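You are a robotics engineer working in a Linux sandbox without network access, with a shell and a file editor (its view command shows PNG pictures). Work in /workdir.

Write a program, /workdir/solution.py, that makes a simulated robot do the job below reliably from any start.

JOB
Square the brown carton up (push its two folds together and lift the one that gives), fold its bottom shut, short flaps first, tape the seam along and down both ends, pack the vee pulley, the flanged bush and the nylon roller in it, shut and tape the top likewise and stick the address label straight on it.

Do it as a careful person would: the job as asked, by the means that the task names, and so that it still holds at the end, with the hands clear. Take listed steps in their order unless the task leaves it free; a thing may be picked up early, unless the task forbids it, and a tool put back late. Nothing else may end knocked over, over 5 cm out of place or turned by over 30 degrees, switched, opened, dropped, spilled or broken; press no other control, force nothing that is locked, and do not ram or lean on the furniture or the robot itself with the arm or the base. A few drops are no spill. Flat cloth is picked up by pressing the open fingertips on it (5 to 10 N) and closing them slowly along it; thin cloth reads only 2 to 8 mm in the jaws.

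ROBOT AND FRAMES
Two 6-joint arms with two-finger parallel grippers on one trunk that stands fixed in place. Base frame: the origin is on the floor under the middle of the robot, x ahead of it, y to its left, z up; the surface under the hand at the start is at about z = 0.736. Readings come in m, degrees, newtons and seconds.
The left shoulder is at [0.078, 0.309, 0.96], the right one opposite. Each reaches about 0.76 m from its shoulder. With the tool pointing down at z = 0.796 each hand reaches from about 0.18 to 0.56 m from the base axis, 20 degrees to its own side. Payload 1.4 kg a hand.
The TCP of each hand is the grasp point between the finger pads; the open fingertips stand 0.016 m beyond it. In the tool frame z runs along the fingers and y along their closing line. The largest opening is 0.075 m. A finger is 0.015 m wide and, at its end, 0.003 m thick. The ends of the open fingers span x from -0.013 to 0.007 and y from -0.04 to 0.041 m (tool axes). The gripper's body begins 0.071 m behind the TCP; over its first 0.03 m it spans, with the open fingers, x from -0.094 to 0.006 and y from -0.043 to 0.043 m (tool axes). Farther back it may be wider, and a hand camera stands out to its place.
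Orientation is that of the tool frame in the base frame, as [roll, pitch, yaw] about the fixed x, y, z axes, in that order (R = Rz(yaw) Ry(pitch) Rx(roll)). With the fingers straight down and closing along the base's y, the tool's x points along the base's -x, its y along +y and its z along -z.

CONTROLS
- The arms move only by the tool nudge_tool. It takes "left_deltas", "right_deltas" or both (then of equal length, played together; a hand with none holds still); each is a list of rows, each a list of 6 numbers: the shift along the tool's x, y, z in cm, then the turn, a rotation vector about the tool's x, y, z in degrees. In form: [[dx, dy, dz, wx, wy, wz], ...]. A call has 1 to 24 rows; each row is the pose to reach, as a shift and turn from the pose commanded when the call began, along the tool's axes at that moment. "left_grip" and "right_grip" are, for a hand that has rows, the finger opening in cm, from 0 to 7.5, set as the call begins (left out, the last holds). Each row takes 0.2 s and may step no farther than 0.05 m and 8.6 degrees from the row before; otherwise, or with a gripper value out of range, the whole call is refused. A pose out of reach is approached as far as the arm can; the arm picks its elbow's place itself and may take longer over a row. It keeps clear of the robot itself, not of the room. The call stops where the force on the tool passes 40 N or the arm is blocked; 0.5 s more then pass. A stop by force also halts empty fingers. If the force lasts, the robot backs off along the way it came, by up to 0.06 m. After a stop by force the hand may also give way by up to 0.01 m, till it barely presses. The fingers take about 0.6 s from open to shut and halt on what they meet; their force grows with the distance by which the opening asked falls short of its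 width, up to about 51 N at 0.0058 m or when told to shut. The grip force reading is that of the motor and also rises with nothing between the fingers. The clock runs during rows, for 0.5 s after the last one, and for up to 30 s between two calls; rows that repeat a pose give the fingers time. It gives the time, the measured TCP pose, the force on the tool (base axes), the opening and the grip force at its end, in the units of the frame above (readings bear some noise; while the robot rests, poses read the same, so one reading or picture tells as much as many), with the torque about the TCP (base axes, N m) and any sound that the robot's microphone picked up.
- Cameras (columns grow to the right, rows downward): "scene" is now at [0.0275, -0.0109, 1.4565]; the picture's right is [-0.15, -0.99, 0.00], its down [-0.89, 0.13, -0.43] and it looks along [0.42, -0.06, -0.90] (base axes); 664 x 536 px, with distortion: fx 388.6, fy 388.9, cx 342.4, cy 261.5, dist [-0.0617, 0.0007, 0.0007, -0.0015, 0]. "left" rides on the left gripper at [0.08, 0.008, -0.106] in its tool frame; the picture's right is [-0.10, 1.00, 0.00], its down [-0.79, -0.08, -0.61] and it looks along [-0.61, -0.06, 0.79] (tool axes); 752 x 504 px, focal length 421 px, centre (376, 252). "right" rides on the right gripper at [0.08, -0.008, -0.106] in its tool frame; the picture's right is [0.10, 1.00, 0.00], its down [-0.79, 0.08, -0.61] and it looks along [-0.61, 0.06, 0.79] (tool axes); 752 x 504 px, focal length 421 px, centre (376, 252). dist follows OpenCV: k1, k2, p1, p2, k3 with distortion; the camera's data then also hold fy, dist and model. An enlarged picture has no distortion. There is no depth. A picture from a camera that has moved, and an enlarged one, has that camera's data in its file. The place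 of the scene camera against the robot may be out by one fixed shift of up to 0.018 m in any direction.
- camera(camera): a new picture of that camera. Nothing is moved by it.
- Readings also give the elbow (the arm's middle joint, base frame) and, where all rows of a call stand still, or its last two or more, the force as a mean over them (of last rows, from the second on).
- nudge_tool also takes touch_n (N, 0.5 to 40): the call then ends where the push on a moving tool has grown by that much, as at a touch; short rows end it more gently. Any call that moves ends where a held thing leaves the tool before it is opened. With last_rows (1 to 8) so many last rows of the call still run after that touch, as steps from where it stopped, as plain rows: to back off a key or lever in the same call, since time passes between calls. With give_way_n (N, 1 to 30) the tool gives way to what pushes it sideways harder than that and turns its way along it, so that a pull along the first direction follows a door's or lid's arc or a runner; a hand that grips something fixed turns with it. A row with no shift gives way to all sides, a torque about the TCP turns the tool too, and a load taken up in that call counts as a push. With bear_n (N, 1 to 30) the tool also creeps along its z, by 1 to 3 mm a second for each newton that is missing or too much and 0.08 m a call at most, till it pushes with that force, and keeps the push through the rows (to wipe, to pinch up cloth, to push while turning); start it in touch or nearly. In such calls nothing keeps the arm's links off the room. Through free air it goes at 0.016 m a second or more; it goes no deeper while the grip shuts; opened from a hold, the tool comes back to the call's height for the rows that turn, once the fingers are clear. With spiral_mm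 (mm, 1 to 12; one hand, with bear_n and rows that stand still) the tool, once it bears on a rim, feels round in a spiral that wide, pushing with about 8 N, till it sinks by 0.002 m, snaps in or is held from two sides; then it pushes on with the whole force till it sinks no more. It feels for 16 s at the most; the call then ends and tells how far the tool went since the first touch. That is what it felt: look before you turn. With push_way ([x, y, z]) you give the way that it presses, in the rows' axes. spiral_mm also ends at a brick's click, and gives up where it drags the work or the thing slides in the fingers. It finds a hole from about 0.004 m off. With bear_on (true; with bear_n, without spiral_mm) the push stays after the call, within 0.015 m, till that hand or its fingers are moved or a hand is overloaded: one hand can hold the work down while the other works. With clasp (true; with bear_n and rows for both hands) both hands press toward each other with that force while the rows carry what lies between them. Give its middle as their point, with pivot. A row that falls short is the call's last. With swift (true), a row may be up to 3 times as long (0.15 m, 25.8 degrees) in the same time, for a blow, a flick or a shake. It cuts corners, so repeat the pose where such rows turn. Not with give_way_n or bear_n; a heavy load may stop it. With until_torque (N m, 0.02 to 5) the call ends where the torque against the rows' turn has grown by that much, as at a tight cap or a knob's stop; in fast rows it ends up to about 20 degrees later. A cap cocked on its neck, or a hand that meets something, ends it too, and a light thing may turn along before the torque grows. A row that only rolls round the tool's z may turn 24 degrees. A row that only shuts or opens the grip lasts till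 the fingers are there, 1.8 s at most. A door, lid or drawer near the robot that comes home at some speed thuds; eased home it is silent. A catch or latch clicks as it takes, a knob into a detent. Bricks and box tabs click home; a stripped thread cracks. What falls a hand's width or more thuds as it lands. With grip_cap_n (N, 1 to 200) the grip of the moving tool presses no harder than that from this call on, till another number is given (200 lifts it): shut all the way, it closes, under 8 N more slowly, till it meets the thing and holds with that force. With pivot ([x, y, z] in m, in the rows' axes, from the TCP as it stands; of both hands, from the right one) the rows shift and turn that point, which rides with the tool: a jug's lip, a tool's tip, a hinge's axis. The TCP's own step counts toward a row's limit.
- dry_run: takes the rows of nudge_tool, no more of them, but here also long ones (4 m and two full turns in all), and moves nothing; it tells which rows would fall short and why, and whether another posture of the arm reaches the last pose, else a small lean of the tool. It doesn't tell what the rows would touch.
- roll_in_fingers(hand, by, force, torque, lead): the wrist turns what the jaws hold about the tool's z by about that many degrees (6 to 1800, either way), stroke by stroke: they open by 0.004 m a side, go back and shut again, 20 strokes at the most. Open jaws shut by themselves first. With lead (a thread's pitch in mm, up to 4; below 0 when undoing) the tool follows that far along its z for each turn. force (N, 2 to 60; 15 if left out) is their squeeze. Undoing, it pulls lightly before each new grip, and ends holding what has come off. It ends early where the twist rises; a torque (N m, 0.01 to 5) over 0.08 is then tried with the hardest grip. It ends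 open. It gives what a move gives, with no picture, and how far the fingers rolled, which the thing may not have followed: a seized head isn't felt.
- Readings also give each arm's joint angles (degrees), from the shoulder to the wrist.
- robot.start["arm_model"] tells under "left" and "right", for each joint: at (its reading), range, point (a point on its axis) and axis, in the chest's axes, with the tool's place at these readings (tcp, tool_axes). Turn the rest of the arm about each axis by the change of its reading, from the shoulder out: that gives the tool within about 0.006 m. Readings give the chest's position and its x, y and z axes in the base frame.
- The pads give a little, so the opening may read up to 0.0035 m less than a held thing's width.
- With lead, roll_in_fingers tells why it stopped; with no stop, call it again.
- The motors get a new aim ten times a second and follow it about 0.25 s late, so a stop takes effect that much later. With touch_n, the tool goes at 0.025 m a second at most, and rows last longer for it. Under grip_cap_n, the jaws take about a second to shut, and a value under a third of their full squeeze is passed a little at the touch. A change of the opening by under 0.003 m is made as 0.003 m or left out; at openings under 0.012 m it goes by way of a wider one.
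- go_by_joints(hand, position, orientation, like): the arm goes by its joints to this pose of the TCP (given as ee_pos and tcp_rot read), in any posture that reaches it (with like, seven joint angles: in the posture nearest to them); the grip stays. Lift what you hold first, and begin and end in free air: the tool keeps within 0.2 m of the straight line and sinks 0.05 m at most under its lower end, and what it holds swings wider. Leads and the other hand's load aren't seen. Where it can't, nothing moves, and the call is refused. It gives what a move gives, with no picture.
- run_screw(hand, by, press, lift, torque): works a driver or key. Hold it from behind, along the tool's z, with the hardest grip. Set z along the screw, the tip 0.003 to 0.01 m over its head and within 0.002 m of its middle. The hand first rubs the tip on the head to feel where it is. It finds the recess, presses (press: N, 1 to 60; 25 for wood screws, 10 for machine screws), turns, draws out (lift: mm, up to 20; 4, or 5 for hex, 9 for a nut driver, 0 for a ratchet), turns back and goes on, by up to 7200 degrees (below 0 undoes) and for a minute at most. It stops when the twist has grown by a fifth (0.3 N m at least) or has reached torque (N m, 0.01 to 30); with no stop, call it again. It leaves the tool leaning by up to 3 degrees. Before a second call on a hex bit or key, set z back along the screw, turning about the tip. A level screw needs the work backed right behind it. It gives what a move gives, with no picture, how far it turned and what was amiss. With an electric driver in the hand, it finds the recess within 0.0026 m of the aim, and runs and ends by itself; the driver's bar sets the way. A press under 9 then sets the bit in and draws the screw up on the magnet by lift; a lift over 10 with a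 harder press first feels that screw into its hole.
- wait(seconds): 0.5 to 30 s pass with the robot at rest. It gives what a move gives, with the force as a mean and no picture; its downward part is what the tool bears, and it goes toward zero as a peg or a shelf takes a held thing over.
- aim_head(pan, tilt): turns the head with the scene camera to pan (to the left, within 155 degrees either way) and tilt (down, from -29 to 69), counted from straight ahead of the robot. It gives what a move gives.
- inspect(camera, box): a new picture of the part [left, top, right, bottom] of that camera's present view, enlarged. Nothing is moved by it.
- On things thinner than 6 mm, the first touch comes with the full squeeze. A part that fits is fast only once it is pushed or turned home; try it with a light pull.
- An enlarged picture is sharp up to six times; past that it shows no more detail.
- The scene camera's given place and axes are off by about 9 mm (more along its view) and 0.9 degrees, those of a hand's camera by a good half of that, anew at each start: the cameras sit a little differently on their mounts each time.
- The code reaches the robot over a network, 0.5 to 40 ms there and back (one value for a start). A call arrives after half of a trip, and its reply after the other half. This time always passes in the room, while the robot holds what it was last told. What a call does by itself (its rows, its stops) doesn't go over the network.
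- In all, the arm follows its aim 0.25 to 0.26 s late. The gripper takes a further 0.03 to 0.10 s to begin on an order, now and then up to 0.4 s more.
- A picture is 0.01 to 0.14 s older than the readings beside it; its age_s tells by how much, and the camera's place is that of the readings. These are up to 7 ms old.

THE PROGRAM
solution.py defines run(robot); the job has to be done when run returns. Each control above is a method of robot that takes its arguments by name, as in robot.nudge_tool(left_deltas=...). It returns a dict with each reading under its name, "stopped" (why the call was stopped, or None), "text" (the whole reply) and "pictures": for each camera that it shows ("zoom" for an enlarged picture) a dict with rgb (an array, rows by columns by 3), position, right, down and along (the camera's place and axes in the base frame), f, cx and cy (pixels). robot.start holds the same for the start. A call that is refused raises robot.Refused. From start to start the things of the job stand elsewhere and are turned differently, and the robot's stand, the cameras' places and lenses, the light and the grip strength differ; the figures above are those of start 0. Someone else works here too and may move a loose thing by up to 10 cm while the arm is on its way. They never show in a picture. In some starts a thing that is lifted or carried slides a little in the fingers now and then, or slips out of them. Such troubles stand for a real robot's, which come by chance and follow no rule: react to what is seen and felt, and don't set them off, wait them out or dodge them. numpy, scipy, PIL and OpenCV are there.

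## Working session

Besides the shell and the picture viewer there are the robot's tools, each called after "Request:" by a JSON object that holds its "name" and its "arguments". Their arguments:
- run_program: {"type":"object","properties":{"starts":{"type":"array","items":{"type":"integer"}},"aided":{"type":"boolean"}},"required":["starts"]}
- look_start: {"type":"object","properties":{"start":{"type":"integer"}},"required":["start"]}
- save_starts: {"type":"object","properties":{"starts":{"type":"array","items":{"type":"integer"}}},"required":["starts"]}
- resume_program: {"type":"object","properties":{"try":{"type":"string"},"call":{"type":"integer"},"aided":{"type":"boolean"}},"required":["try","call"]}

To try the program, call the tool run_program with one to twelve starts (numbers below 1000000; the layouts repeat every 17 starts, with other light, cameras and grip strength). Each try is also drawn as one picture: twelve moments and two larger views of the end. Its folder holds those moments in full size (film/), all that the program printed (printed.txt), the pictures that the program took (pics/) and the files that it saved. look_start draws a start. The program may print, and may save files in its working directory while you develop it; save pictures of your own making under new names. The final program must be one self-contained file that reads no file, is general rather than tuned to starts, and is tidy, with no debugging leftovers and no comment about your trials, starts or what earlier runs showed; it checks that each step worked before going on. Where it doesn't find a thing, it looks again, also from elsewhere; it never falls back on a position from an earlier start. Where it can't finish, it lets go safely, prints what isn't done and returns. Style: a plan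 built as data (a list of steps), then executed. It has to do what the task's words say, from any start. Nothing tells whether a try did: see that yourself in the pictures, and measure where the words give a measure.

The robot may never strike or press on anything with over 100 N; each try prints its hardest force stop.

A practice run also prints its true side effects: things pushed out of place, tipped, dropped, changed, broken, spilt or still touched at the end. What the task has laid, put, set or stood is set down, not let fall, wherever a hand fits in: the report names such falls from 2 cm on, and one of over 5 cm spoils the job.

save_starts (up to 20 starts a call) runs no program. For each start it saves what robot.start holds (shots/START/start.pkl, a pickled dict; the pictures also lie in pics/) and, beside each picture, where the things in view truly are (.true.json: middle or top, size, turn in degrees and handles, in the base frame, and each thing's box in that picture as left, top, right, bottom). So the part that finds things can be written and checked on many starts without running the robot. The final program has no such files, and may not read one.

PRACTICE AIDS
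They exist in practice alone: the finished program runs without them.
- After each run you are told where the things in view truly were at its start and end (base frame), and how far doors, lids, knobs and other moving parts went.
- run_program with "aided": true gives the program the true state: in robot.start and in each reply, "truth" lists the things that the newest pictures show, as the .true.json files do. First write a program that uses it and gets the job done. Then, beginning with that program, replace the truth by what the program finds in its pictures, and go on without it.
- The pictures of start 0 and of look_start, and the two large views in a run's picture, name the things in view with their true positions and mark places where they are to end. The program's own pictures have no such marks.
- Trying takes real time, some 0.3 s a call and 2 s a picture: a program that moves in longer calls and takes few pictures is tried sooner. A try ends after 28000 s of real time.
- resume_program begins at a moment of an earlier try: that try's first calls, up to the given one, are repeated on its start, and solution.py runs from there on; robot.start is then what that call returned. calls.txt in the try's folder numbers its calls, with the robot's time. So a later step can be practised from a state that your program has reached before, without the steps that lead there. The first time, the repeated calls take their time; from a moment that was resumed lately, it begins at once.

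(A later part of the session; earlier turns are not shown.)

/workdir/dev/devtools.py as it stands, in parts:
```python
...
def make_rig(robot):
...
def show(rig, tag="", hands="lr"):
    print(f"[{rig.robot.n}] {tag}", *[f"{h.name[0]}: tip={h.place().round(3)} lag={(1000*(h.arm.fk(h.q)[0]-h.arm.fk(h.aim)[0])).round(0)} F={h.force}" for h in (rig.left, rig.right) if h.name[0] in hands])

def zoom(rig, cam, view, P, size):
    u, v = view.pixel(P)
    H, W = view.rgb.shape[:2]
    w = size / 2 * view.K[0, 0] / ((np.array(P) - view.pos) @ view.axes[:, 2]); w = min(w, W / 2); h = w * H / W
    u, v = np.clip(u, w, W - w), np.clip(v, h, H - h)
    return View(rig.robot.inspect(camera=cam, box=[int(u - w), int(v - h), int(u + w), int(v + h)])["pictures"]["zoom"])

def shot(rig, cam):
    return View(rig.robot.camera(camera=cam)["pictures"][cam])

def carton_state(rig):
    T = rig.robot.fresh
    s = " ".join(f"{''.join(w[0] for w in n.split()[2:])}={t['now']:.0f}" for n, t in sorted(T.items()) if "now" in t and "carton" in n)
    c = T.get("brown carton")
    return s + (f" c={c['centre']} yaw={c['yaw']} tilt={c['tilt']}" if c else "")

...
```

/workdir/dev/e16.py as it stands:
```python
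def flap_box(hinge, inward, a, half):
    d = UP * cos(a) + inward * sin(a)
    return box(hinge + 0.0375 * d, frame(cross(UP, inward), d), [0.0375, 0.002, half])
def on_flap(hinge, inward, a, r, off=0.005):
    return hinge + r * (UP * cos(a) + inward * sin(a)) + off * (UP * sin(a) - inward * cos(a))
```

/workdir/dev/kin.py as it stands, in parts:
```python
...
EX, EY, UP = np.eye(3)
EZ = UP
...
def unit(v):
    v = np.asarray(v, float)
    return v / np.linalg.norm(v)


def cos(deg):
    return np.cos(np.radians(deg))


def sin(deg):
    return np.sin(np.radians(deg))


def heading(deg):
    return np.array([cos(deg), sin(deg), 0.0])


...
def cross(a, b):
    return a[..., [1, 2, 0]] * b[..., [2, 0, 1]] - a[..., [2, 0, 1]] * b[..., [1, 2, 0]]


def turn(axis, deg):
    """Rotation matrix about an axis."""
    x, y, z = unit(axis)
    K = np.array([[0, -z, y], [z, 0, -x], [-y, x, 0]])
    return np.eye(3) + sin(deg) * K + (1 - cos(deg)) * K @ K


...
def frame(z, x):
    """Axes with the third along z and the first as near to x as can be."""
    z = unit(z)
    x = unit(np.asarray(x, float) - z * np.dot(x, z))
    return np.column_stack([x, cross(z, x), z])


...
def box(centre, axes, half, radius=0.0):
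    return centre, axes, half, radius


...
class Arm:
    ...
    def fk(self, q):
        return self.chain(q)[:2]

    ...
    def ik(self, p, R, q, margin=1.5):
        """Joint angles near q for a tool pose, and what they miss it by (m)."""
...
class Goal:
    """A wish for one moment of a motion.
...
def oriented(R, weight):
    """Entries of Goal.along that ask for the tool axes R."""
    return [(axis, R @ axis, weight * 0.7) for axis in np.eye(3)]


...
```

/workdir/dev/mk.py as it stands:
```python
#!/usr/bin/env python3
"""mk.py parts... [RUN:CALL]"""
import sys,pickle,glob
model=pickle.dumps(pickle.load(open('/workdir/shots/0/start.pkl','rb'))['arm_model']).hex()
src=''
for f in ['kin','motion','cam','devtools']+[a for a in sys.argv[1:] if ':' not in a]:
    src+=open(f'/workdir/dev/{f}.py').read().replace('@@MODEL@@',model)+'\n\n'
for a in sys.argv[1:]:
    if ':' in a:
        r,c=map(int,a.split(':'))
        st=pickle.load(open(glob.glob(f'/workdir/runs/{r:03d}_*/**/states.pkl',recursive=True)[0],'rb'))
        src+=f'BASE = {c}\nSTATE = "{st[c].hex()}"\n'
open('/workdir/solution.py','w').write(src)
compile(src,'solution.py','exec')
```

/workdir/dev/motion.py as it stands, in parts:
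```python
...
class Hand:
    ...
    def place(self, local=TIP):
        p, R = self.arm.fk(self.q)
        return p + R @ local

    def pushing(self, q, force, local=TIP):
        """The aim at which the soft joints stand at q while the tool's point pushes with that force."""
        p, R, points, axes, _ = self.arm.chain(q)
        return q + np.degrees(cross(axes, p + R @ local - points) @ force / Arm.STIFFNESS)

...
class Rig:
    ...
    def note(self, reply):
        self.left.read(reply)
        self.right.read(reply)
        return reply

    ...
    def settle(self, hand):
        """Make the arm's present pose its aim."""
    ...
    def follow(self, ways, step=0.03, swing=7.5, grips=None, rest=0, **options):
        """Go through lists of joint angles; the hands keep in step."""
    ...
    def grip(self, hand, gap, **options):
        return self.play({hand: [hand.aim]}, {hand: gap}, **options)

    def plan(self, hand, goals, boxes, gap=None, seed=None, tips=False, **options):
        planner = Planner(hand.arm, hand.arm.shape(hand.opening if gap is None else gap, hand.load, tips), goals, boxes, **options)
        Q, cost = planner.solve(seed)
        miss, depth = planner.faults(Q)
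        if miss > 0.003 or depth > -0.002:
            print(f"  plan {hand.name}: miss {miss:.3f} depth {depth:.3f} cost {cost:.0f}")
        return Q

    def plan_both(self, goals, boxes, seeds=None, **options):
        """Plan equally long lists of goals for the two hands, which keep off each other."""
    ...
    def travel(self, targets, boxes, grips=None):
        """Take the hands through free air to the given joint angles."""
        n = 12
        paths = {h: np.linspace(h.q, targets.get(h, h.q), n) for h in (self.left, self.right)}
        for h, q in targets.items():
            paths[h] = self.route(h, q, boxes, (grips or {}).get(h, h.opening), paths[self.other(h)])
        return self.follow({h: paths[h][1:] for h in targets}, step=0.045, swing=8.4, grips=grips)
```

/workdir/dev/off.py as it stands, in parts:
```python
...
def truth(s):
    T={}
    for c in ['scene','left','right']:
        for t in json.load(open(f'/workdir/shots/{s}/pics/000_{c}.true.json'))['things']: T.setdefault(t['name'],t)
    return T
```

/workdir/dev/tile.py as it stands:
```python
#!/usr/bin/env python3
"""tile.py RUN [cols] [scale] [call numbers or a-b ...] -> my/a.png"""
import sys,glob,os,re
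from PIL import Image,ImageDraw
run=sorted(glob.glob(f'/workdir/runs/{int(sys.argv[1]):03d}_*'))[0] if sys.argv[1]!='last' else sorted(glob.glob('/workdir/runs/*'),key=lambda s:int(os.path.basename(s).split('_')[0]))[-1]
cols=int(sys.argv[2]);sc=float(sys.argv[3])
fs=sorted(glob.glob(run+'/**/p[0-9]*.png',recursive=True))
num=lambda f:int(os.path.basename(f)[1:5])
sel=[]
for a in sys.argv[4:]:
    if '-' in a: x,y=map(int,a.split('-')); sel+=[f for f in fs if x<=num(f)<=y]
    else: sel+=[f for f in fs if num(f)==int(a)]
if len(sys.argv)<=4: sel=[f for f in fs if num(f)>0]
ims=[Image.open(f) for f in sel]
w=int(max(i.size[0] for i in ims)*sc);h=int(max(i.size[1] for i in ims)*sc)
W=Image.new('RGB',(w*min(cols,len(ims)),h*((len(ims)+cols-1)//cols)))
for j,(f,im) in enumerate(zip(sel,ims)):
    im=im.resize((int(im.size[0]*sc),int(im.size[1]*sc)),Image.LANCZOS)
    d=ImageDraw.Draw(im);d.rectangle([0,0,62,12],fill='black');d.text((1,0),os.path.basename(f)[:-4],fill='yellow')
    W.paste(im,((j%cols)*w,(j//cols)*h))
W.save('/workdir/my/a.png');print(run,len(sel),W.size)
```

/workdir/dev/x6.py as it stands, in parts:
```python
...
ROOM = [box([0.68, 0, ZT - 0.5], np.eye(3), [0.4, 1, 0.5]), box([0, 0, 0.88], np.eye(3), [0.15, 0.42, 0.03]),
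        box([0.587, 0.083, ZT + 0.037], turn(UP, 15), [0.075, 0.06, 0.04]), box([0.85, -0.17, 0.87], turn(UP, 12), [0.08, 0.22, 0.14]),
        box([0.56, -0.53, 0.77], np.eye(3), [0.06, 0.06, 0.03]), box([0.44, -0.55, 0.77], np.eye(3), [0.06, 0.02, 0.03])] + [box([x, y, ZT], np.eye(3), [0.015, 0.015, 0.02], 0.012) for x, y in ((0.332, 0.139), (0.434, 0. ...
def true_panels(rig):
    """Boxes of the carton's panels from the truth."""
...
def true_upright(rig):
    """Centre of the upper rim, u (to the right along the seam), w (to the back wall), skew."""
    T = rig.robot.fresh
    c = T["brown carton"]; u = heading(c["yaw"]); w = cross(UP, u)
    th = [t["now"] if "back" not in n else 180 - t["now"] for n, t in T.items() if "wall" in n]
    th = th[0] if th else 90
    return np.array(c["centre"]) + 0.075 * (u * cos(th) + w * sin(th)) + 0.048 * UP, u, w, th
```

View /workdir/my/a.png

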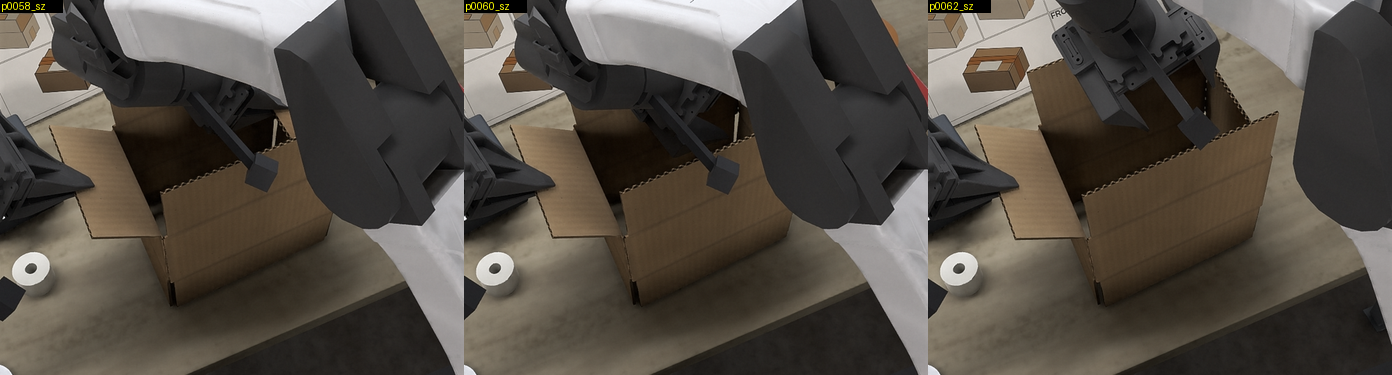

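```bash
cd /workdir
cat >> dev/e16.py <<'EOF'
def true_flap(rig, name):
    t = rig.robot.truth["brown carton " + name + " flap"]
    ax = unit(t["axis"])
    return np.array(t["pivot"]), unit(cross(ax, UP)), t["now"]
def body_boxes(c, u, tall=True):
    w = cross(UP, u)
    return [box(c - (0.05 if tall else 0.085) * UP + s * 0.075 * w, frame(UP, u), [0.105, 0.002, 0.125 if tall else 0.085]) for s in (1, -1)] + [box(c - 0.09 * UP + s * 0.105 * u, frame(UP, u), [0.002, 0.075, 0.085]) for s in (1, -1)]
def push_flaps(rig, names, angles, boxes, st, r=0.058, F0=4, cap=14, slope=1.0, half=0.07):
    flaps = {h: true_flap(rig, n) for h, n in names.items()}
    goals = {h: [Goal(on_flap(H, n, a if a > angles[0] else min(a0, 0) - 25, r), [(EZ, unit(slope * n + 0.3 * EX - UP), 0.1)], avoid=[flap_box(H, n, max(a, a0), half)]) for a in angles] for h, (H, n, a0) in flaps.items()}
    Q = rig.plan_both(goals, ROOM + boxes, gap=0)
    rig.travel({h: Q[h][0] for h in Q}, ROOM + true_panels(rig), grips={h: 0 for h in Q})
    F = {h: F0 for h in Q}
    for k, a in list(enumerate(angles))[1:]:
        N = {h: flaps[h][1] * cos(a) - UP * sin(a) for h in Q}
        rig.follow({h: [h.pushing(Q[h][k], F[h] * N[h] * (a >= flaps[h][2]))] for h in Q}, step=0.01)
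        for h in Q:
            if a >= flaps[h][2]: F[h] = np.clip(F[h] + 200 * (goals[h][k].point - h.place()) @ N[h], 0, cap)
        print(rig.robot.n, a, np.round(list(F.values()), 1), carton_state(rig))
    st("deep")
    return Q
def stater(rig):
    sv = shot(rig, "scene")
    def st(tag, pic=True):
        print(rig.robot.n, tag, carton_state(rig))
        if pic: zoom(rig, "scene", sv, [0.42, -0.17, 0.87], 0.5)
    return st
EOF
cat > dev/e19.py <<'EOF'
def main(robot):
    rig = make_rig(robot); L, R = rig.left, rig.right
    rig.settle(L)
    st = stater(rig)
    rig.follow({R: rig.plan(R, [Goal(R.place() + 0.04 * UP, oriented(R.arm.fk(R.q)[1], 0.1))], ROOM, seed=R.q),
                L: rig.plan(L, [Goal(np.array([0.33, 0.14, 0.98]), oriented(L.arm.fk(L.q)[1], 0.1))], ROOM, seed=L.q)})
    H, n, a0 = true_flap(rig, "right bottom")
    def hold(H, n, a, up=0.0):
        ax = cross(UP, n); Rr = turn(ax, a)
        return Goal(H + Rr @ (0.062 * UP) + up * UP, oriented(Rr @ frame(-UP - 0.2 * ax, ax), 0.6), local=np.zeros(3))
    n1 = heading(120); H1 = np.array([0.44, -0.17, H[2]]) - 0.105 * n1
    Q = rig.plan(R, [hold(H, n, 0, 0.045), hold(H, n, 0), hold(H1, n1, 0)] + [hold(H1, n1, a) for a in (15, 30, 45, 60)] + [hold(H1, n1, 27), hold(H1, n1, 20, 0.05)], ROOM)
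    print(Q.round(0).tolist())
    rig.travel({R: Q[0]}, ROOM + true_panels(rig), grips={R: 0.06})
    rig.follow({R: Q[1:2]}, step=0.015); rig.grip(R, 0)
    rig.follow({R: Q[2:3]}, step=0.01, swing=4); st("placed", False)
    rig.follow({R: [R.pushing(q, -3 * UP) for q in Q[3:7]]}, step=0.01, swing=4); st("60")
    rig.follow({R: Q[7:8]}); rig.grip(R, 0.04); rig.follow({R: Q[8:]}); st("free", False)
    c, u, w, th = true_upright(rig)
    Q = push_flaps(rig, {L: "left bottom", R: "right bottom"}, [-30, 5, 30, 55, 80, 105, 130], body_boxes(c, u), st)
    rig.follow({h: Q[h][-2::-1] for h in Q}, step=0.015); st("back")
EOF
dev/mk.py x6 e16 e19 19:40
```

```text
(no output)
```

Request:
{"name": "resume_program", "arguments": {"try": "019_start6", "call": 40, "aided": true}}

```text
start 6: the program ran to its end; ended at 145 s after 22 calls; force stops 0; side effects: none; picture: runs/023_start6/film.png
truly, at the start (base frame, m): brown carton middle [0.444, -0.187, 0.744], turned -96.0 degrees; vee pulley middle [0.332, 0.139, 0.756], turned -128.0 degrees; brown carton inside top [0.403, -0.182, 0.82], turned -96.0 degrees; flanged bush middle [0.434, 0.184, 0.757], turned 146.0 degrees; nylon roller middle [0.451, 0.069, 0.758], turned -34.0 degrees; address label middle [0.555, 0.074, 0.817], turned -75.0 degrees; top nut middle [0.378, 0.557, 0.749], turned 94.0 degrees; brown carton left bottom flap middle [0.366, -0.148, 0.75], turned to 0.0 degrees (shut 90.0, open 0.0); brown carton front bottom flap middle [0.359, -0.178, 0.744], turned to 0.0 degrees (shut 90.0, open 0.0); die spring middle [0.485, 0.524, 0.767], turned -86.0 degrees; brown carton left wall middle [0.448, -0.157, 0.75], turned to 2.0 degrees (shut 90.0, open 0.0); brown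 carton back bottom flap middle [0.343, -0.327, 0.753], turned to 0.0 degrees (shut 90.0, open 0.0); brown carton back wall middle [0.429, -0.336, 0.753], turned to 178.0 degrees (shut 90.0, open 0.0); strip guide middle [0.343, 0.71, 0.747], turned -80.0 degrees; backing plate middle [0.468, 0.643, 0.752], turned -89.0 degrees; brown carton left top flap middle [0.53, -0.165, 0.75], turned to 0.0 degrees (shut 90.0, open 0.0)
truly, at the end (base frame, m): brown carton middle [0.342, -0.319, 0.866], turned 41.0 degrees; brown carton inside top [0.291, -0.261, 0.908], turned 41.0 degrees; flanged bush middle [0.434, 0.184, 0.757], turned 146.0 degrees; nylon roller middle [0.451, 0.069, 0.758], turned -34.0 degrees; address label middle [0.555, 0.075, 0.817], turned -75.0 degrees; brown carton back bottom flap middle [0.362, -0.16, 0.95], turned to -18.7 degrees (shut 90.0, open 0.0); brown carton back wall middle [0.37, -0.169, 0.866], turned to 142.7 degrees (shut 90.0, open 0.0); brown carton right bottom flap middle [0.422, -0.172, 0.945], turned to 23.5 degrees (shut 90.0, open 0.0); brown carton front bottom flap middle [0.347, -0.324, 0.951], turned to -11.5 degrees (shut 90.0, open 0.0); brown carton right wall middle [0.437, -0.175, 0.866], turned to 37.3 degrees (shut 90.0, open 0.0); brown carton left bottom flap middle [0.284, -0.314, 0.947], turned to 14.9 degrees (shut 90.0, open 0.0); brown carton back top flap middle [0.37, -0.169, 0.78], turned to 0.7 degrees (shut 90.0, open 0.0); brown carton left wall middle [0.275, -0.312, 0.866], turned to 37.3 degrees (shut 90.0, open 0.0); brown carton right top flap middle [0.437, -0.175, 0.783], turned to 0.5 degrees (shut 90.0, open 0.0); brown carton front top flap middle [0.341, -0.318, 0.78], turned to 0.7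 degrees (shut 90.0, open 0.0); brown carton left top flap middle [0.274, -0.312, 0.783], turned to -1.0 degrees (shut 90.0, open 0.0)
truly, parts that move: brown carton left bottom flap turns from 90 (shut) to 0 (open) degrees: 0 at the start, 0 to 39.6 on the way, 14.9 at the end; brown carton front bottom flap turns from 90 (shut) to 0 (open) degrees: 0 at the start, -29.1 to 0.3 on the way, -11.5 at the end; brown carton left wall turns from 90 (shut) to 0 (open) degrees: 2 at the start, 2 to 62.1 on the way, 37.3 at the end; brown carton back bottom flap turns from 90 (shut) to 0 (open) degrees: 0 at the start, -48.3 to 0 on the way, -18.7 at the end; brown carton back wall turns from 90 (shut) to 0 (open) degrees: 178 at the start, 117.9 to 178 on the way, 142.7 at the end; brown carton left top flap turns from 90 (shut) to 0 (open) degrees: 0 at the start, -1.1 to 0 on the way, -1 at the end; brown carton right bottom flap turns from 90 (shut) to 0 (open) degrees: -0 at the start, -0 to 51.6 on the way, 23.5 at the end; brown carton right wall turns from 90 (shut) to 0 (open) degrees: 62.1 at the start, 37.3 to 62.1 on the way, 37.3 at the end
[[10.0, 41.0, 40.0, 81.0, 88.0, -10.0], [10.0, 46.0, 41.0, 81.0, 88.0, -10.0], [6.0, 38.0, 55.0, 77.0, 85.0, -24.0], [13.0, 30.0, 70.0, 65.0, 101.0, -20.0], [21.0, 26.0, 81.0, 55.0, 117.0, -17.0], [28.0, 26.0, 90.0, 46.0, 133.0, -14.0], [33.0, 29.0, 96.0, 38.0, 149.0, -13.0], [19.0, 26.0, 79.0, 57.0, 114.0, -17.0], [16.0, 30.0, 60.0, 74.0, 106.0, -19.0]]
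47 placed bbf=-4 btf=-0 bw=123 fbf=0 ftf=4 lbf=-0 ltf=-1 lw=57 rtf=1 rw=57 c=[0.334, -0.237, 0.87] yaw=-28.0 tilt=88
48 60 bbf=-48 btf=-6 bw=123 fbf=0 ftf=1 lbf=-0 ltf=-1 lw=57 rtf=1 rw=57 c=[0.337, -0.247, 0.871] yaw=-23.0 tilt=92
52 free bbf=-22 btf=-1 bw=120 fbf=0 ftf=1 lbf=-0 lw=60 rbf=24 rtf=1 rw=60 c=[0.34, -0.242, 0.866] yaw=-31.0 tilt=90
54 5 [2. 4.] bbf=-22 btf=-1 bw=127 fbf=0 lbf=0 ltf=-1 lw=53 rbf=24 rtf=1 rw=53 c=[0.336, -0.255, 0.866] yaw=-23.0 tilt=90
55 30 [2.8 3.5] bbf=-22 btf=-1 bw=130 fbf=-2 lbf=6 ltf=-1 lw=50 rbf=33 rtf=1 rw=50 c=[0.344, -0.262, 0.866] yaw=-16.0 tilt=90
56 55 [7.1 5.9] bbf=-29 btf=-0 bw=132 fbf=-8 lbf=14 ltf=-1 lw=48 rbf=39 rtf=1 rw=48 c=[0.348, -0.268, 0.866] yaw=-10.0 tilt=90
57 80 [13.7 11.8] bbf=-30 btf=1 bw=132 fbf=-23 lbf=32 ltf=-1 lw=48 rbf=40 rtf=1 rw=48 c=[0.349, -0.268, 0.866] yaw=-10.0 tilt=90
58 105 [14. 12.] bbf=-23 btf=2 bw=132 fbf=-29 lbf=40 ltf=-1 lw=48 rbf=33 rtf=0 rw=48 c=[0.349, -0.267, 0.866] yaw=-10.0 tilt=90
59 130 [0.  5.6] bbf=-29 btf=1 bw=136 fbf=-12 ftf=0 ltf=-1 lw=44 rbf=37 rtf=0 rw=44 c=[0.348, -0.28, 0.866] yaw=-1.0 tilt=90
59 deep bbf=-29 btf=1 bw=136 fbf=-12 ftf=0 ltf=-1 lw=44 rbf=37 rtf=0 rw=44 c=[0.348, -0.28, 0.866] yaw=-1.0 tilt=90
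61 back bbf=-19 btf=1 bw=143 fbf=-12 ftf=1 lbf=15 lw=37 rbf=24 rtf=0 rw=37 c=[0.342, -0.319, 0.866] yaw=41.0 tilt=90
```

```bash
cd /workdir && dev/tile.py last 3 0.7 43-99
```

```text
/workdir/runs/023_start6 3 (1392, 375)
```

View /workdir/my/a.png

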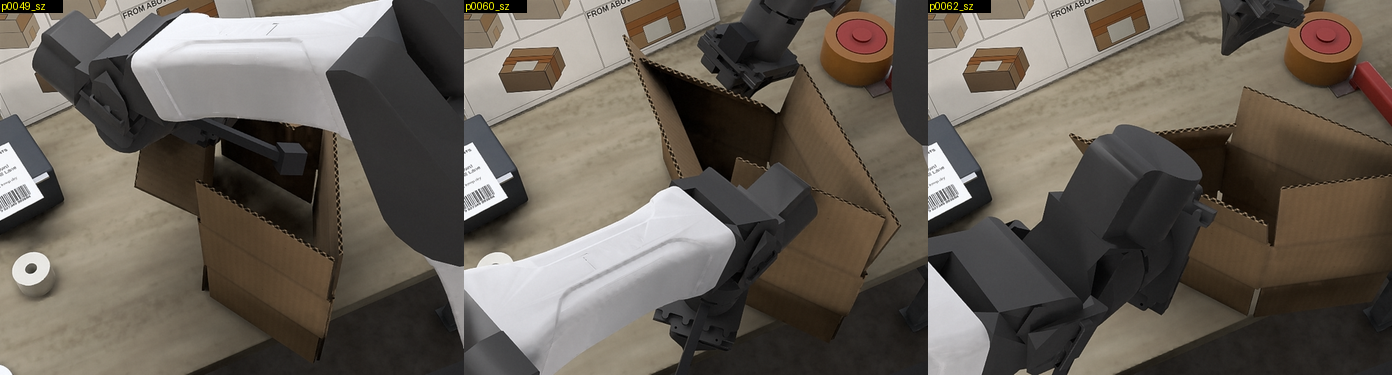

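```bash
cd /workdir
cat > dev/e20.py <<'EOF'
def main(robot):
    rig = make_rig(robot); L, R = rig.left, rig.right
    st = stater(rig)
    rig.travel({R: rig.plan(R, [Goal(np.array([0.45, -0.42, 1.0]), [(EZ, unit([0.4, 0.6, -0.7]), 0.2)])], ROOM, seed=R.q)[0]}, ROOM + true_panels(rig))
    H, n, a0 = true_flap(rig, "left bottom")
    p0, R0 = L.arm.fk(L.q); ax = cross(UP, n)
    def hold(a, up=0):
        Rr = turn(ax, a - a0)
        return Goal(H + Rr @ (p0 - H) + up * UP, oriented(Rr @ R0, 1), local=np.zeros(3))
    Q = rig.plan(L, [hold(a) for a in (-30, 0, 20, 40, 58, 26)] + [hold(20, 0.05)], ROOM, seed=L.q)
    print(Q.round(0).tolist())
    rig.follow({L: Q[:2]}, step=0.01, swing=4); st("0", False)
    rig.follow({L: [L.pushing(q, -3 * UP) for q in Q[2:5]]}, step=0.01, swing=4); st("58")
    rig.follow({L: Q[5:6]}); rig.grip(L, 0.04); rig.follow({L: Q[6:]}); st("free")
    c, u, w, th = true_upright(rig)
    Q = push_flaps(rig, {L: "left bottom", R: "right bottom"}, [-30, 10, 35, 60, 85, 110, 130], body_boxes(c, u), st)
    rig.follow({h: Q[h][-2::-1] for h in Q}, step=0.015); st("back")
EOF
dev/mk.py x6 e16 e20 22:61
```

```text
(no output)
```

Request:
{"name": "resume_program", "arguments": {"try": "022_start6", "call": 61, "aided": true}}

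```text
start 6: the program ran to its end; ended at 172 s after 19 calls; force stops 0; side effects: none; picture: runs/024_start6/film.png
truly, at the start (base frame, m): brown carton middle [0.444, -0.187, 0.744], turned -96.0 degrees; vee pulley middle [0.332, 0.139, 0.756], turned -128.0 degrees; brown carton inside top [0.403, -0.182, 0.82], turned -96.0 degrees; flanged bush middle [0.434, 0.184, 0.757], turned 146.0 degrees; nylon roller middle [0.451, 0.069, 0.758], turned -34.0 degrees; address label middle [0.555, 0.074, 0.817], turned -75.0 degrees; top nut middle [0.378, 0.557, 0.749], turned 94.0 degrees; brown carton left bottom flap middle [0.366, -0.148, 0.75], turned to 0.0 degrees (shut 90.0, open 0.0); brown carton front bottom flap middle [0.359, -0.178, 0.744], turned to 0.0 degrees (shut 90.0, open 0.0); die spring middle [0.485, 0.524, 0.767], turned -86.0 degrees; brown carton left wall middle [0.448, -0.157, 0.75], turned to 2.0 degrees (shut 90.0, open 0.0); brown carton back bottom flap middle [0.343, -0.327, 0.753], turned to 0.0 degrees (shut 90.0, open 0.0); brown carton back wall middle [0.429, -0.336, 0.753], turned to 178.0 degrees (shut 90.0, open 0.0); strip guide middle [0.343, 0.71, 0.747], turned -80.0 degrees; backing plate middle [0.468, 0.643, 0.752], turned -89.0 degrees; brown carton left top flap middle [0.53, -0.165, 0.75], turned to 0.0 degrees (shut 90.0, open 0.0)
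truly, at the end (base frame, m): brown carton middle [0.366, -0.259, 0.866], turned -63.0 degrees; vee pulley middle [0.332, 0.139, 0.756], turned -128.0 degrees; brown carton inside top [0.435, -0.225, 0.908], turned -63.0 degrees; flanged bush middle [0.434, 0.184, 0.757], turned 146.0 degrees; nylon roller middle [0.451, 0.069, 0.758], turned -34.0 degrees; address label middle [0.555, 0.075, 0.817], turned -75.0 degrees; brown carton right bottom flap middle [0.469, -0.29, 0.92], turned to 75.4 degrees (shut 90.0, open 0.0); brown carton left bottom flap middle [0.403, -0.166, 0.92], turned to 75.7 degrees (shut 90.0, open 0.0); brown carton right wall middle [0.484, -0.323, 0.866], turned to 87.4 degrees (shut 90.0, open 0.0); brown carton left wall middle [0.388, -0.132, 0.866], turned to 87.4 degrees (shut 90.0, open 0.0); brown carton front bottom flap middle [0.365, -0.26, 0.952], turned to -1.2 degrees (shut 90.0, open 0.0); brown carton back bottom flap middle [0.51, -0.194, 0.952], turned to -7.1 degrees (shut 90.0, open 0.0); brown carton back wall middle [0.506, -0.196, 0.866], turned to 92.6 degrees (shut 90.0, open 0.0); brown carton right top flap middle [0.484, -0.323, 0.783], turned to 0.3 degrees (shut 90.0, open 0.0); brown carton left top flap middle [0.388, -0.132, 0.783], turned to -0.7 degrees (shut 90.0, open 0.0); brown carton front top flap middle [0.367, -0.259, 0.78], turned to 1.8 degrees (shut 90.0, open 0.0)
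truly, parts that move: brown carton left bottom flap turns from 90 (shut) to 0 (open) degrees: 0 at the start, -56.1 to 137.5 on the way, 75.7 at the end; brown carton front bottom flap turns from 90 (shut) to 0 (open) degrees: 0 at the start, -10.5 to 0.3 on the way, -1.2 at the end; brown carton left wall turns from 90 (shut) to 0 (open) degrees: 2 at the start, 2 to 88.5 on the way, 87.4 at the end; brown carton back bottom flap turns from 90 (shut) to 0 (open) degrees: 0 at the start, -20.8 to 0 on the way, -7.1 at the end; brown carton back wall turns from 90 (shut) to 0 (open) degrees: 178 at the start, 91.5 to 178 on the way, 92.6 at the end; brown carton left top flap turns from 90 (shut) to 0 (open) degrees: 0 at the start, -0.7 to 0 on the way, -0.7 at the end; brown carton right bottom flap turns from 90 (shut) to 0 (open) degrees: -5.1 at the start, -5.1 to 141.3 on the way, 75.4 at the end; brown carton right wall turns from 90 (shut) to 0 (open) degrees: 87.4 at the start, 72.8 to 88.5 on the way, 87.4 at the end
[[33.0, 29.0, 77.0, 43.0, 75.0, 44.0], [44.0, 54.0, 25.0, 81.0, 99.0, 45.0], [50.0, 59.0, 18.0, 81.0, 114.0, 43.0], [56.0, 65.0, 14.0, 78.0, 130.0, 35.0], [62.0, 71.0, 14.0, 70.0, 148.0, 18.0], [52.0, 61.0, 15.0, 81.0, 118.0, 42.0], [51.0, 55.0, 16.0, 81.0, 115.0, 41.0]]
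64 0 bbf=-6 btf=1 bw=93 fbf=0 ftf=0 lbf=-12 ltf=-1 lw=87 rbf=24 rw=87 c=[0.382, -0.191, 0.865] yaw=-83.0 tilt=84
65 58 bbf=-6 btf=1 bw=107 fbf=-6 ftf=-4 lbf=25 ltf=-1 lw=73 rbf=24 rw=73 c=[0.391, -0.195, 0.866] yaw=-85.0 tilt=83
69 free bbf=-6 bw=104 fbf=-1 ftf=1 lbf=3 ltf=-1 lw=76 rbf=24 rtf=1 rw=76 c=[0.367, -0.212, 0.866] yaw=-77.0 tilt=90
72 10 [2.2 4. ] bbf=-6 btf=-0 bw=104 fbf=-1 lbf=5 ltf=-1 lw=76 rbf=24 rtf=1 rw=76 c=[0.354, -0.242, 0.866] yaw=-68.0 tilt=90
73 35 [3.2 4.2] bbf=-9 btf=0 bw=104 fbf=-2 lbf=19 ltf=-1 lw=76 rbf=39 rtf=1 rw=76 c=[0.354, -0.239, 0.866] yaw=-64.0 tilt=90
74 60 [5.4 6.7] bbf=-14 btf=2 bw=105 fbf=-7 lbf=33 ltf=-1 lw=75 rbf=50 rtf=1 rw=75 c=[0.357, -0.238, 0.866] yaw=-64.0 tilt=90
75 85 [ 9.6 11.3] bbf=-21 btf=8 bw=104 fbf=-10 lbf=45 ltf=-1 lw=76 rbf=61 rtf=1 rw=76 c=[0.365, -0.237, 0.866] yaw=-64.0 tilt=90
76 110 [6.3 5. ] bbf=-7 bw=92 fbf=-1 ftf=3 lbf=136 ltf=-1 lw=88 rbf=136 rtf=0 rw=88 c=[0.364, -0.261, 0.866] yaw=-65.0 tilt=90
77 130 [6.1 1.1] bbf=-7 bw=92 fbf=-1 ftf=2 lbf=138 ltf=-1 lw=88 rbf=141 rtf=0 rw=88 c=[0.364, -0.26, 0.866] yaw=-65.0 tilt=90
77 deep bbf=-7 bw=92 fbf=-1 ftf=2 lbf=138 ltf=-1 lw=88 rbf=141 rtf=0 rw=88 c=[0.364, -0.26, 0.866] yaw=-65.0 tilt=90
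79 back bbf=-7 bw=93 fbf=-1 ftf=2 lbf=76 ltf=-1 lw=87 rbf=75 rtf=0 rw=87 c=[0.366, -0.259, 0.866] yaw=-63.0 tilt=90
```

```bash
cd /workdir && dev/tile.py last 4 0.55 63-99
```

```text
/workdir/runs/024_start6 4 (1460, 294)
```

View /workdir/my/a.png

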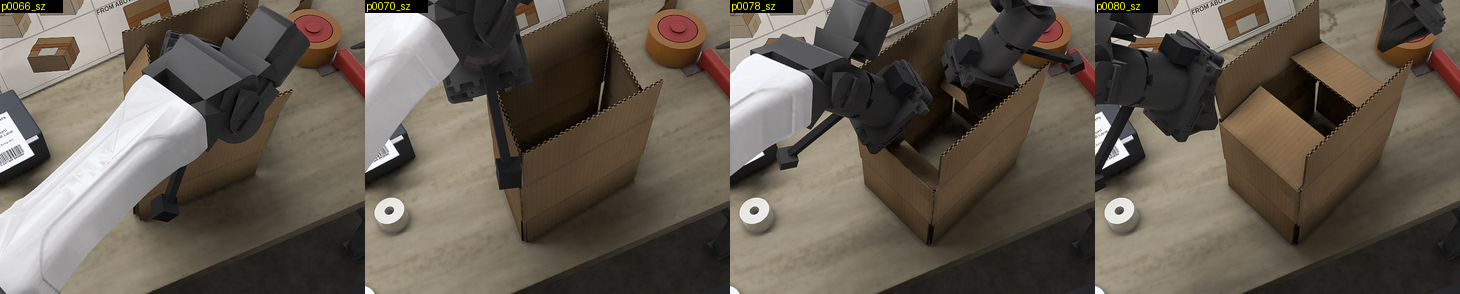

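```bash
cd /workdir
cat > dev/e21.py <<'EOF'
def main(robot):
    rig = make_rig(robot); L, R = rig.left, rig.right
    st = stater(rig)
    c, u, w, th = true_upright(rig)
    Q = push_flaps(rig, {L: "back bottom", R: "front bottom"}, [-30, 0, 20, 40, 60, 80, 92, 100], [box(c - 0.085 * UP, frame(UP, u), [0.105, 0.075, 0.085])], st, half=0.105, slope=0.7)
    for h in Q: print(Q[h].round(0).tolist())
    rig.follow({h: Q[h][-2::-1] for h in Q}, step=0.015); st("back")
EOF
dev/mk.py x6 e16 e21 24:79
```

```text
(no output)
```

Request:
{"name": "resume_program", "arguments": {"try": "024_start6", "call": 79, "aided": true}}

```text
start 6: the program ran to its end; ended at 202 s after 13 calls; force stops 0; side effects: none; picture: runs/025_start6/film.png
truly, at the start (base frame, m): brown carton middle [0.444, -0.187, 0.744], turned -96.0 degrees; vee pulley middle [0.332, 0.139, 0.756], turned -128.0 degrees; brown carton inside top [0.403, -0.182, 0.82], turned -96.0 degrees; flanged bush middle [0.434, 0.184, 0.757], turned 146.0 degrees; nylon roller middle [0.451, 0.069, 0.758], turned -34.0 degrees; address label middle [0.555, 0.074, 0.817], turned -75.0 degrees; top nut middle [0.378, 0.557, 0.749], turned 94.0 degrees; brown carton left bottom flap middle [0.366, -0.148, 0.75], turned to 0.0 degrees (shut 90.0, open 0.0); brown carton front bottom flap middle [0.359, -0.178, 0.744], turned to 0.0 degrees (shut 90.0, open 0.0); die spring middle [0.485, 0.524, 0.767], turned -86.0 degrees; brown carton left wall middle [0.448, -0.157, 0.75], turned to 2.0 degrees (shut 90.0, open 0.0); brown carton back bottom flap middle [0.343, -0.327, 0.753], turned to 0.0 degrees (shut 90.0, open 0.0); brown carton back wall middle [0.429, -0.336, 0.753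], turned to 178.0 degrees (shut 90.0, open 0.0); strip guide middle [0.343, 0.71, 0.747], turned -80.0 degrees; backing plate middle [0.468, 0.643, 0.752], turned -89.0 degrees; brown carton left top flap middle [0.53, -0.165, 0.75], turned to 0.0 degrees (shut 90.0, open 0.0)
truly, at the end (base frame, m): brown carton middle [0.378, -0.297, 0.866], turned -57.0 degrees; vee pulley middle [0.332, 0.139, 0.756], turned -128.0 degrees; brown carton inside top [0.442, -0.255, 0.908], turned -57.0 degrees; flanged bush middle [0.434, 0.184, 0.757], turned 146.0 degrees; nylon roller middle [0.451, 0.069, 0.758], turned -34.0 degrees; address label middle [0.555, 0.075, 0.817], turned -75.0 degrees; brown carton back bottom flap middle [0.507, -0.216, 0.952], turned to 1.9 degrees (shut 90.0, open 0.0); brown carton front bottom flap middle [0.379, -0.296, 0.952], turned to 1.5 degrees (shut 90.0, open 0.0); brown carton back wall middle [0.508, -0.215, 0.865], turned to 91.3 degrees (shut 90.0, open 0.0); brown carton left bottom flap middle [0.404, -0.198, 0.919], turned to 75.3 degrees (shut 90.0, open 0.0); brown carton right bottom flap middle [0.482, -0.314, 0.92], turned to 75.1 degrees (shut 90.0, open 0.0); brown carton left wall middle [0.384, -0.167, 0.866], turned to 88.7 degrees (shut 90.0, open 0.0); brown carton front top flap middle [0.375, -0.299, 0.78], turned to -5.2 degrees (shut 90.0, open 0.0); brown carton back top flap middle [0.503, -0.218, 0.779], turned to 7.6 degrees (shut 90.0, open 0.0); brown carton right wall middle [0.501, -0.345, 0.866], turned to 88.7 degrees (shut 90.0, open 0.0); brown carton left top flap middle [0.384, -0.167, 0.783], turned to -0.3 degrees (shut 90.0, open 0.0)
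truly, parts that move: brown carton left bottom flap turns from 90 (shut) to 0 (open) degrees: 0 at the start, -54.8 to 137.5 on the way, 75.3 at the end; brown carton front bottom flap turns from 90 (shut) to 0 (open) degrees: 0 at the start, -10.5 to 11.6 on the way, 1.5 at the end; brown carton left wall turns from 90 (shut) to 0 (open) degrees: 2 at the start, 2 to 89.9 on the way, 88.7 at the end; brown carton back bottom flap turns from 90 (shut) to 0 (open) degrees: 0 at the start, -20.8 to 11.9 on the way, 1.9 at the end; brown carton back wall turns from 90 (shut) to 0 (open) degrees: 178 at the start, 90.1 to 178 on the way, 91.3 at the end; brown carton left top flap turns from 90 (shut) to 0 (open) degrees: 0 at the start, -0.7 to 0 on the way, -0.3 at the end; brown carton right bottom flap turns from 90 (shut) to 0 (open) degrees: 23.8 at the start, 23.8 to 141.3 on the way, 75.1 at the end; brown carton right wall turns from 90 (shut) to 0 (open) degrees: 86.5 at the start, 72.8 to 89.9 on the way, 88.7 at the end
82 0 [4.4 4.6] bbf=11 btf=2 bw=90 fbf=8 ftf=1 lbf=76 ltf=-1 lw=90 rbf=76 rw=90 c=[0.37, -0.282, 0.866] yaw=-57.0 tilt=90
83 20 [6.5 6.1] bbf=11 btf=2 bw=90 fbf=9 ftf=2 lbf=76 lw=90 rbf=76 rtf=0 rw=90 c=[0.364, -0.251, 0.866] yaw=-64.0 tilt=90
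84 40 [10.8  7.5] bbf=11 btf=2 bw=90 fbf=9 ftf=2 lbf=76 lw=90 rbf=76 rtf=0 rw=90 c=[0.366, -0.25, 0.866] yaw=-64.0 tilt=90
85 60 [14.   7.9] bbf=11 btf=5 bw=90 fbf=12 ftf=-2 lbf=76 lw=90 rbf=76 rtf=0 rw=90 c=[0.371, -0.247, 0.866] yaw=-64.0 tilt=90
86 80 [14.   6.7] bbf=12 btf=14 bw=90 fbf=12 ftf=-11 lbf=76 lw=90 rbf=76 rtf=0 rw=90 c=[0.381, -0.242, 0.865] yaw=-64.0 tilt=90
87 92 [14.   5.5] bbf=12 btf=20 bw=90 fbf=10 ftf=-16 lbf=76 lw=90 rbf=76 rtf=0 rw=90 c=[0.388, -0.239, 0.863] yaw=-64.0 tilt=90
88 100 [4.7 4.8] bbf=12 btf=20 bw=90 fbf=8 ftf=-20 lbf=76 ltf=-0 lw=90 rbf=76 rw=90 c=[0.396, -0.238, 0.862] yaw=-62.0 tilt=90
88 deep bbf=12 btf=20 bw=90 fbf=8 ftf=-20 lbf=76 ltf=-0 lw=90 rbf=76 rw=90 c=[0.396, -0.238, 0.862] yaw=-62.0 tilt=90
[[37.0, 70.0, 15.0, 49.0, 74.0, 77.0], [56.0, 69.0, 14.0, 46.0, 132.0, 44.0], [38.0, 71.0, 14.0, 50.0, 60.0, 81.0], [40.0, 71.0, 15.0, 57.0, 62.0, 106.0], [40.0, 73.0, 14.0, 55.0, 57.0, 98.0], [41.0, 75.0, 14.0, 55.0, 58.0, 92.0], [43.0, 75.0, 14.0, 54.0, 64.0, 81.0], [45.0, 74.0, 14.0, 54.0, 73.0, 66.0]]
[[-5.0, -29.0, 135.0, 32.0, 74.0, 3.0], [-2.0, -24.0, 132.0, 30.0, 76.0, 4.0], [1.0, -20.0, 130.0, 27.0, 77.0, 5.0], [3.0, -16.0, 129.0, 23.0, 79.0, 6.0], [4.0, -12.0, 129.0, 19.0, 80.0, 7.0], [5.0, -9.0, 131.0, 14.0, 80.0, 9.0], [4.0, -7.0, 133.0, 11.0, 79.0, 11.0], [3.0, -6.0, 133.0, 10.0, 78.0, 14.0]]
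91 back bbf=2 btf=8 bw=91 fbf=2 ftf=-5 lbf=75 ltf=-0 lw=89 rbf=75 rw=89 c=[0.378, -0.297, 0.866] yaw=-57.0 tilt=90
```

```bash
cd /workdir && dev/tile.py last 4 0.7 81-199
```

```text
/workdir/runs/025_start6 2 (928, 375)
```

View /workdir/my/a.png

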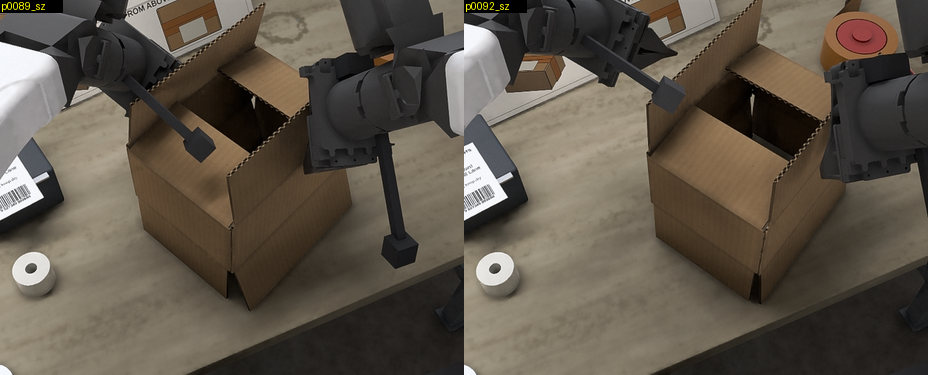

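```bash
cd /workdir
cat > dev/e22.py <<'EOF'
def main(robot):
    rig = make_rig(robot); L, R = rig.left, rig.right
    st = stater(rig)
    c, u, w, th = true_upright(rig)
    def rel(h, d): 
        p, Rr = h.arm.fk(h.q); return h.arm.ik(p + d, Rr, h.q)[0]
    rig.follow({h: [h.pushing(h.q, -6 * UP - 5 * h.side * u)] for h in (L, R)}, step=0.01); st("deeper", False)
    rig.note(robot.wait(seconds=20))
    rig.follow({h: [rel(h, 0.04 * UP), rel(h, 0.1 * UP - 0.04 * h.side * u)] for h in (L, R)}, step=0.015); st("rest", False)
    c, u, w, th = true_upright(rig)
    body = [box(c - 0.11 * UP, frame(UP, u), [0.105, 0.075, 0.06])] + body_boxes(c, u)[1:]
    H, n, a0 = true_flap(rig, "back bottom"); ax = cross(UP, n)
    R0 = frame(u * cos(30) - UP * sin(30), -UP)
    def hold(a, back=0):
        Rr = turn(ax, a)
        return Goal(H - 0.09 * u + Rr @ (0.06 * UP - back * R0[:, 2]), oriented(Rr @ R0, 1), local=np.zeros(3))
    def press(z): return Goal(c - 0.025 * w + z * UP, oriented(frame(w * sin(22) - UP * cos(22), -w), 0.5))
    QR = rig.plan(R, [press(0.1), press(0.04), press(-0.018)], ROOM + body, gap=0.075)
    QL = rig.plan(L, [hold(a0, 0.05), hold(a0), hold(20), hold(45), hold(70), hold(35), hold(35, 0.05)], ROOM + body, gap=0.02)
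    print(QL.round(0).tolist(), QR.round(0).tolist())
    rig.travel({L: QL[0], R: QR[0]}, ROOM + true_panels(rig), grips={L: 0.04, R: 0.075})
    rig.follow({L: QL[1:2], R: QR[1:2]}, step=0.015); rig.grip(L, 0); st("pinched", False)
    rig.follow({R: [R.pushing(QR[2], -6 * UP)]}, step=0.01); show(rig); st("pressed")
    rig.follow({L: [L.pushing(q, -2 * UP) for q in QL[2:4]]}, step=0.01, swing=4); st("45")
    rig.follow({R: QR[1::-1]}, step=0.015); st("right up", False)
    rig.follow({L: [L.pushing(QL[4], -2 * UP)]}, step=0.01, swing=4); st("70")
    rig.follow({L: QL[5:6]}); rig.grip(L, 0.025); rig.follow({L: QL[6:]}, step=0.015); st("free")
EOF
dev/mk.py x6 e16 e22 24:77
```

```text
(no output)
```

Request:
{"name": "resume_program", "arguments": {"try": "024_start6", "call": 77, "aided": true}}

```text
start 6: the program ran to its end; ended at 214 s after 18 calls; force stops 0; side effects: none; picture: runs/026_start6/film.png
truly, at the start (base frame, m): brown carton middle [0.444, -0.187, 0.744], turned -96.0 degrees; vee pulley middle [0.332, 0.139, 0.756], turned -128.0 degrees; brown carton inside top [0.403, -0.182, 0.82], turned -96.0 degrees; flanged bush middle [0.434, 0.184, 0.757], turned 146.0 degrees; nylon roller middle [0.451, 0.069, 0.758], turned -34.0 degrees; address label middle [0.555, 0.074, 0.817], turned -75.0 degrees; top nut middle [0.378, 0.557, 0.749], turned 94.0 degrees; brown carton left bottom flap middle [0.366, -0.148, 0.75], turned to 0.0 degrees (shut 90.0, open 0.0); brown carton front bottom flap middle [0.359, -0.178, 0.744], turned to 0.0 degrees (shut 90.0, open 0.0); die spring middle [0.485, 0.524, 0.767], turned -86.0 degrees; brown carton left wall middle [0.448, -0.157, 0.75], turned to 2.0 degrees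 (shut 90.0, open 0.0); brown carton back bottom flap middle [0.343, -0.327, 0.753], turned to 0.0 degrees (shut 90.0, open 0.0); brown carton back wall middle [0.429, -0.336, 0.753], turned to 178.0 degrees (shut 90.0, open 0.0); strip guide middle [0.343, 0.71, 0.747], turned -80.0 degrees; backing plate middle [0.468, 0.643, 0.752], turned -89.0 degrees; brown carton left top flap middle [0.53, -0.165, 0.75], turned to 0.0 degrees (shut 90.0, open 0.0)
truly, at the end (base frame, m): brown carton middle [0.368, -0.279, 0.866], turned -59.0 degrees; vee pulley middle [0.332, 0.139, 0.756], turned -128.0 degrees; brown carton inside top [0.434, -0.24, 0.908], turned -59.0 degrees; flanged bush middle [0.434, 0.184, 0.757], turned 146.0 degrees; nylon roller middle [0.451, 0.069, 0.758], turned -34.0 degrees; address label middle [0.555, 0.075, 0.817], turned -75.0 degrees; brown carton front bottom flap middle [0.367, -0.28, 0.952], turned to -1.5 degrees (shut 90.0, open 0.0); brown carton left bottom flap middle [0.399, -0.183, 0.915], turned to 83.4 degrees (shut 90.0, open 0.0); brown carton back bottom flap middle [0.487, -0.213, 0.948], turned to 26.5 degrees (shut 90.0, open 0.0); brown carton left wall middle [0.381, -0.15, 0.866], turned to 88.5 degrees (shut 90.0, open 0.0); brown carton right bottom flap middle [0.47, -0.3, 0.909], turned to 91.1 degrees (shut 90.0, open 0.0); brown carton back wall middle [0.502, -0.204, 0.866], turned to 91.5 degrees (shut 90.0, open 0.0); brown carton right wall middle [0.489, -0.334, 0.866], turned to 88.5 degrees (shut 90.0, open 0.0); brown carton left top flap middle [0.38, -0.149, 0.783], turned to -0.7 degrees (shut 90.0, open 0.0); brown carton front top flap middle [0.369, -0.279, 0.78], turned to 1.7 degrees (shut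 90.0, open 0.0); brown carton back top flap middle [0.501, -0.205, 0.78], turned to 1.7 degrees (shut 90.0, open 0.0)
truly, parts that move: brown carton left bottom flap turns from 90 (shut) to 0 (open) degrees: 0 at the start, -54.8 to 137.6 on the way, 83.4 at the end; brown carton front bottom flap turns from 90 (shut) to 0 (open) degrees: 0 at the start, -10.5 to 0.3 on the way, -1.5 at the end; brown carton left wall turns from 90 (shut) to 0 (open) degrees: 2 at the start, 2 to 92 on the way, 88.5 at the end; brown carton back bottom flap turns from 90 (shut) to 0 (open) degrees: 0 at the start, -20.8 to 54.4 on the way, 26.5 at the end; brown carton back wall turns from 90 (shut) to 0 (open) degrees: 178 at the start, 88 to 178 on the way, 91.5 at the end; brown carton left top flap turns from 90 (shut) to 0 (open) degrees: 0 at the start, -0.7 to 0 on the way, -0.7 at the end; brown carton right bottom flap turns from 90 (shut) to 0 (open) degrees: 23.8 at the start, 23.8 to 150.2 on the way, 91.1 at the end; brown carton right wall turns from 90 (shut) to 0 (open) degrees: 86.5 at the start, 72.8 to 92 on the way, 88.5 at the end
79 deeper bbf=-7 bw=92 fbf=-1 ftf=2 lbf=138 ltf=-1 lw=88 rbf=150 rtf=0 rw=88 c=[0.363, -0.26, 0.866] yaw=-66.0 tilt=90
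81 rest bbf=-7 bw=88 fbf=-1 ftf=1 lbf=83 ltf=-1 lw=92 rbf=91 rtf=0 rw=92 c=[0.368, -0.272, 0.866] yaw=-62.0 tilt=90
[[37.0, 22.0, 93.0, 9.0, 65.0, -7.0], [39.0, 31.0, 85.0, 7.0, 67.0, -6.0], [50.0, 26.0, 95.0, -3.0, 89.0, -23.0], [58.0, 28.0, 105.0, -21.0, 107.0, -42.0], [60.0, 35.0, 118.0, -53.0, 105.0, -69.0], [55.0, 26.0, 101.0, -13.0, 101.0, -34.0], [56.0, 16.0, 111.0, -12.0, 102.0, -34.0]] [[7.0, 8.0, 86.0, 66.0, 82.0, -19.0], [7.0, 7.0, 100.0, 52.0, 82.0, -19.0], [7.0, 9.0, 111.0, 39.0, 82.0, -19.0]]
84 pinched bbf=-8 btf=2 bw=92 fbf=-1 ftf=1 lbf=83 lw=88 rbf=91 rtf=0 rw=88 c=[0.355, -0.267, 0.866] yaw=-62.0 tilt=90
[85]  l: tip=[ 0.465 -0.118  0.968] lag=[-4.  4.  1.] F=[-1.4  2.4  0.1] r: tip=[ 0.402 -0.247  0.89 ] lag=[ 7.  2. 10.] F=[ 2.2 -0.5  4. ]
85 pressed bbf=-8 btf=2 bw=92 fbf=-1 ftf=1 lbf=110 lw=88 rbf=116 rtf=0 rw=88 c=[0.355, -0.266, 0.866] yaw=-62.0 tilt=90
87 45 bbf=39 bw=93 fbf=-1 ftf=-1 lbf=110 ltf=-1 lw=87 rbf=120 rtf=0 rw=87 c=[0.366, -0.267, 0.867] yaw=-61.0 tilt=89
89 right up bbf=41 btf=2 bw=93 fbf=-2 ftf=1 lbf=96 ltf=-1 lw=87 rbf=98 rw=87 c=[0.366, -0.268, 0.867] yaw=-61.0 tilt=89
90 70 bbf=54 btf=2 bw=93 fbf=-2 ftf=-3 lbf=86 ltf=-1 lw=87 rbf=92 rw=87 c=[0.347, -0.275, 0.878] yaw=-73.0 tilt=79
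94 free bbf=26 btf=2 bw=92 fbf=-2 ftf=2 lbf=83 ltf=-1 lw=88 rbf=91 rw=88 c=[0.368, -0.279, 0.866] yaw=-59.0 tilt=90
```

```bash
cd /workdir && dev/tile.py last 4 0.55 79-199
```

```text
/workdir/runs/026_start6 4 (1460, 294)
```

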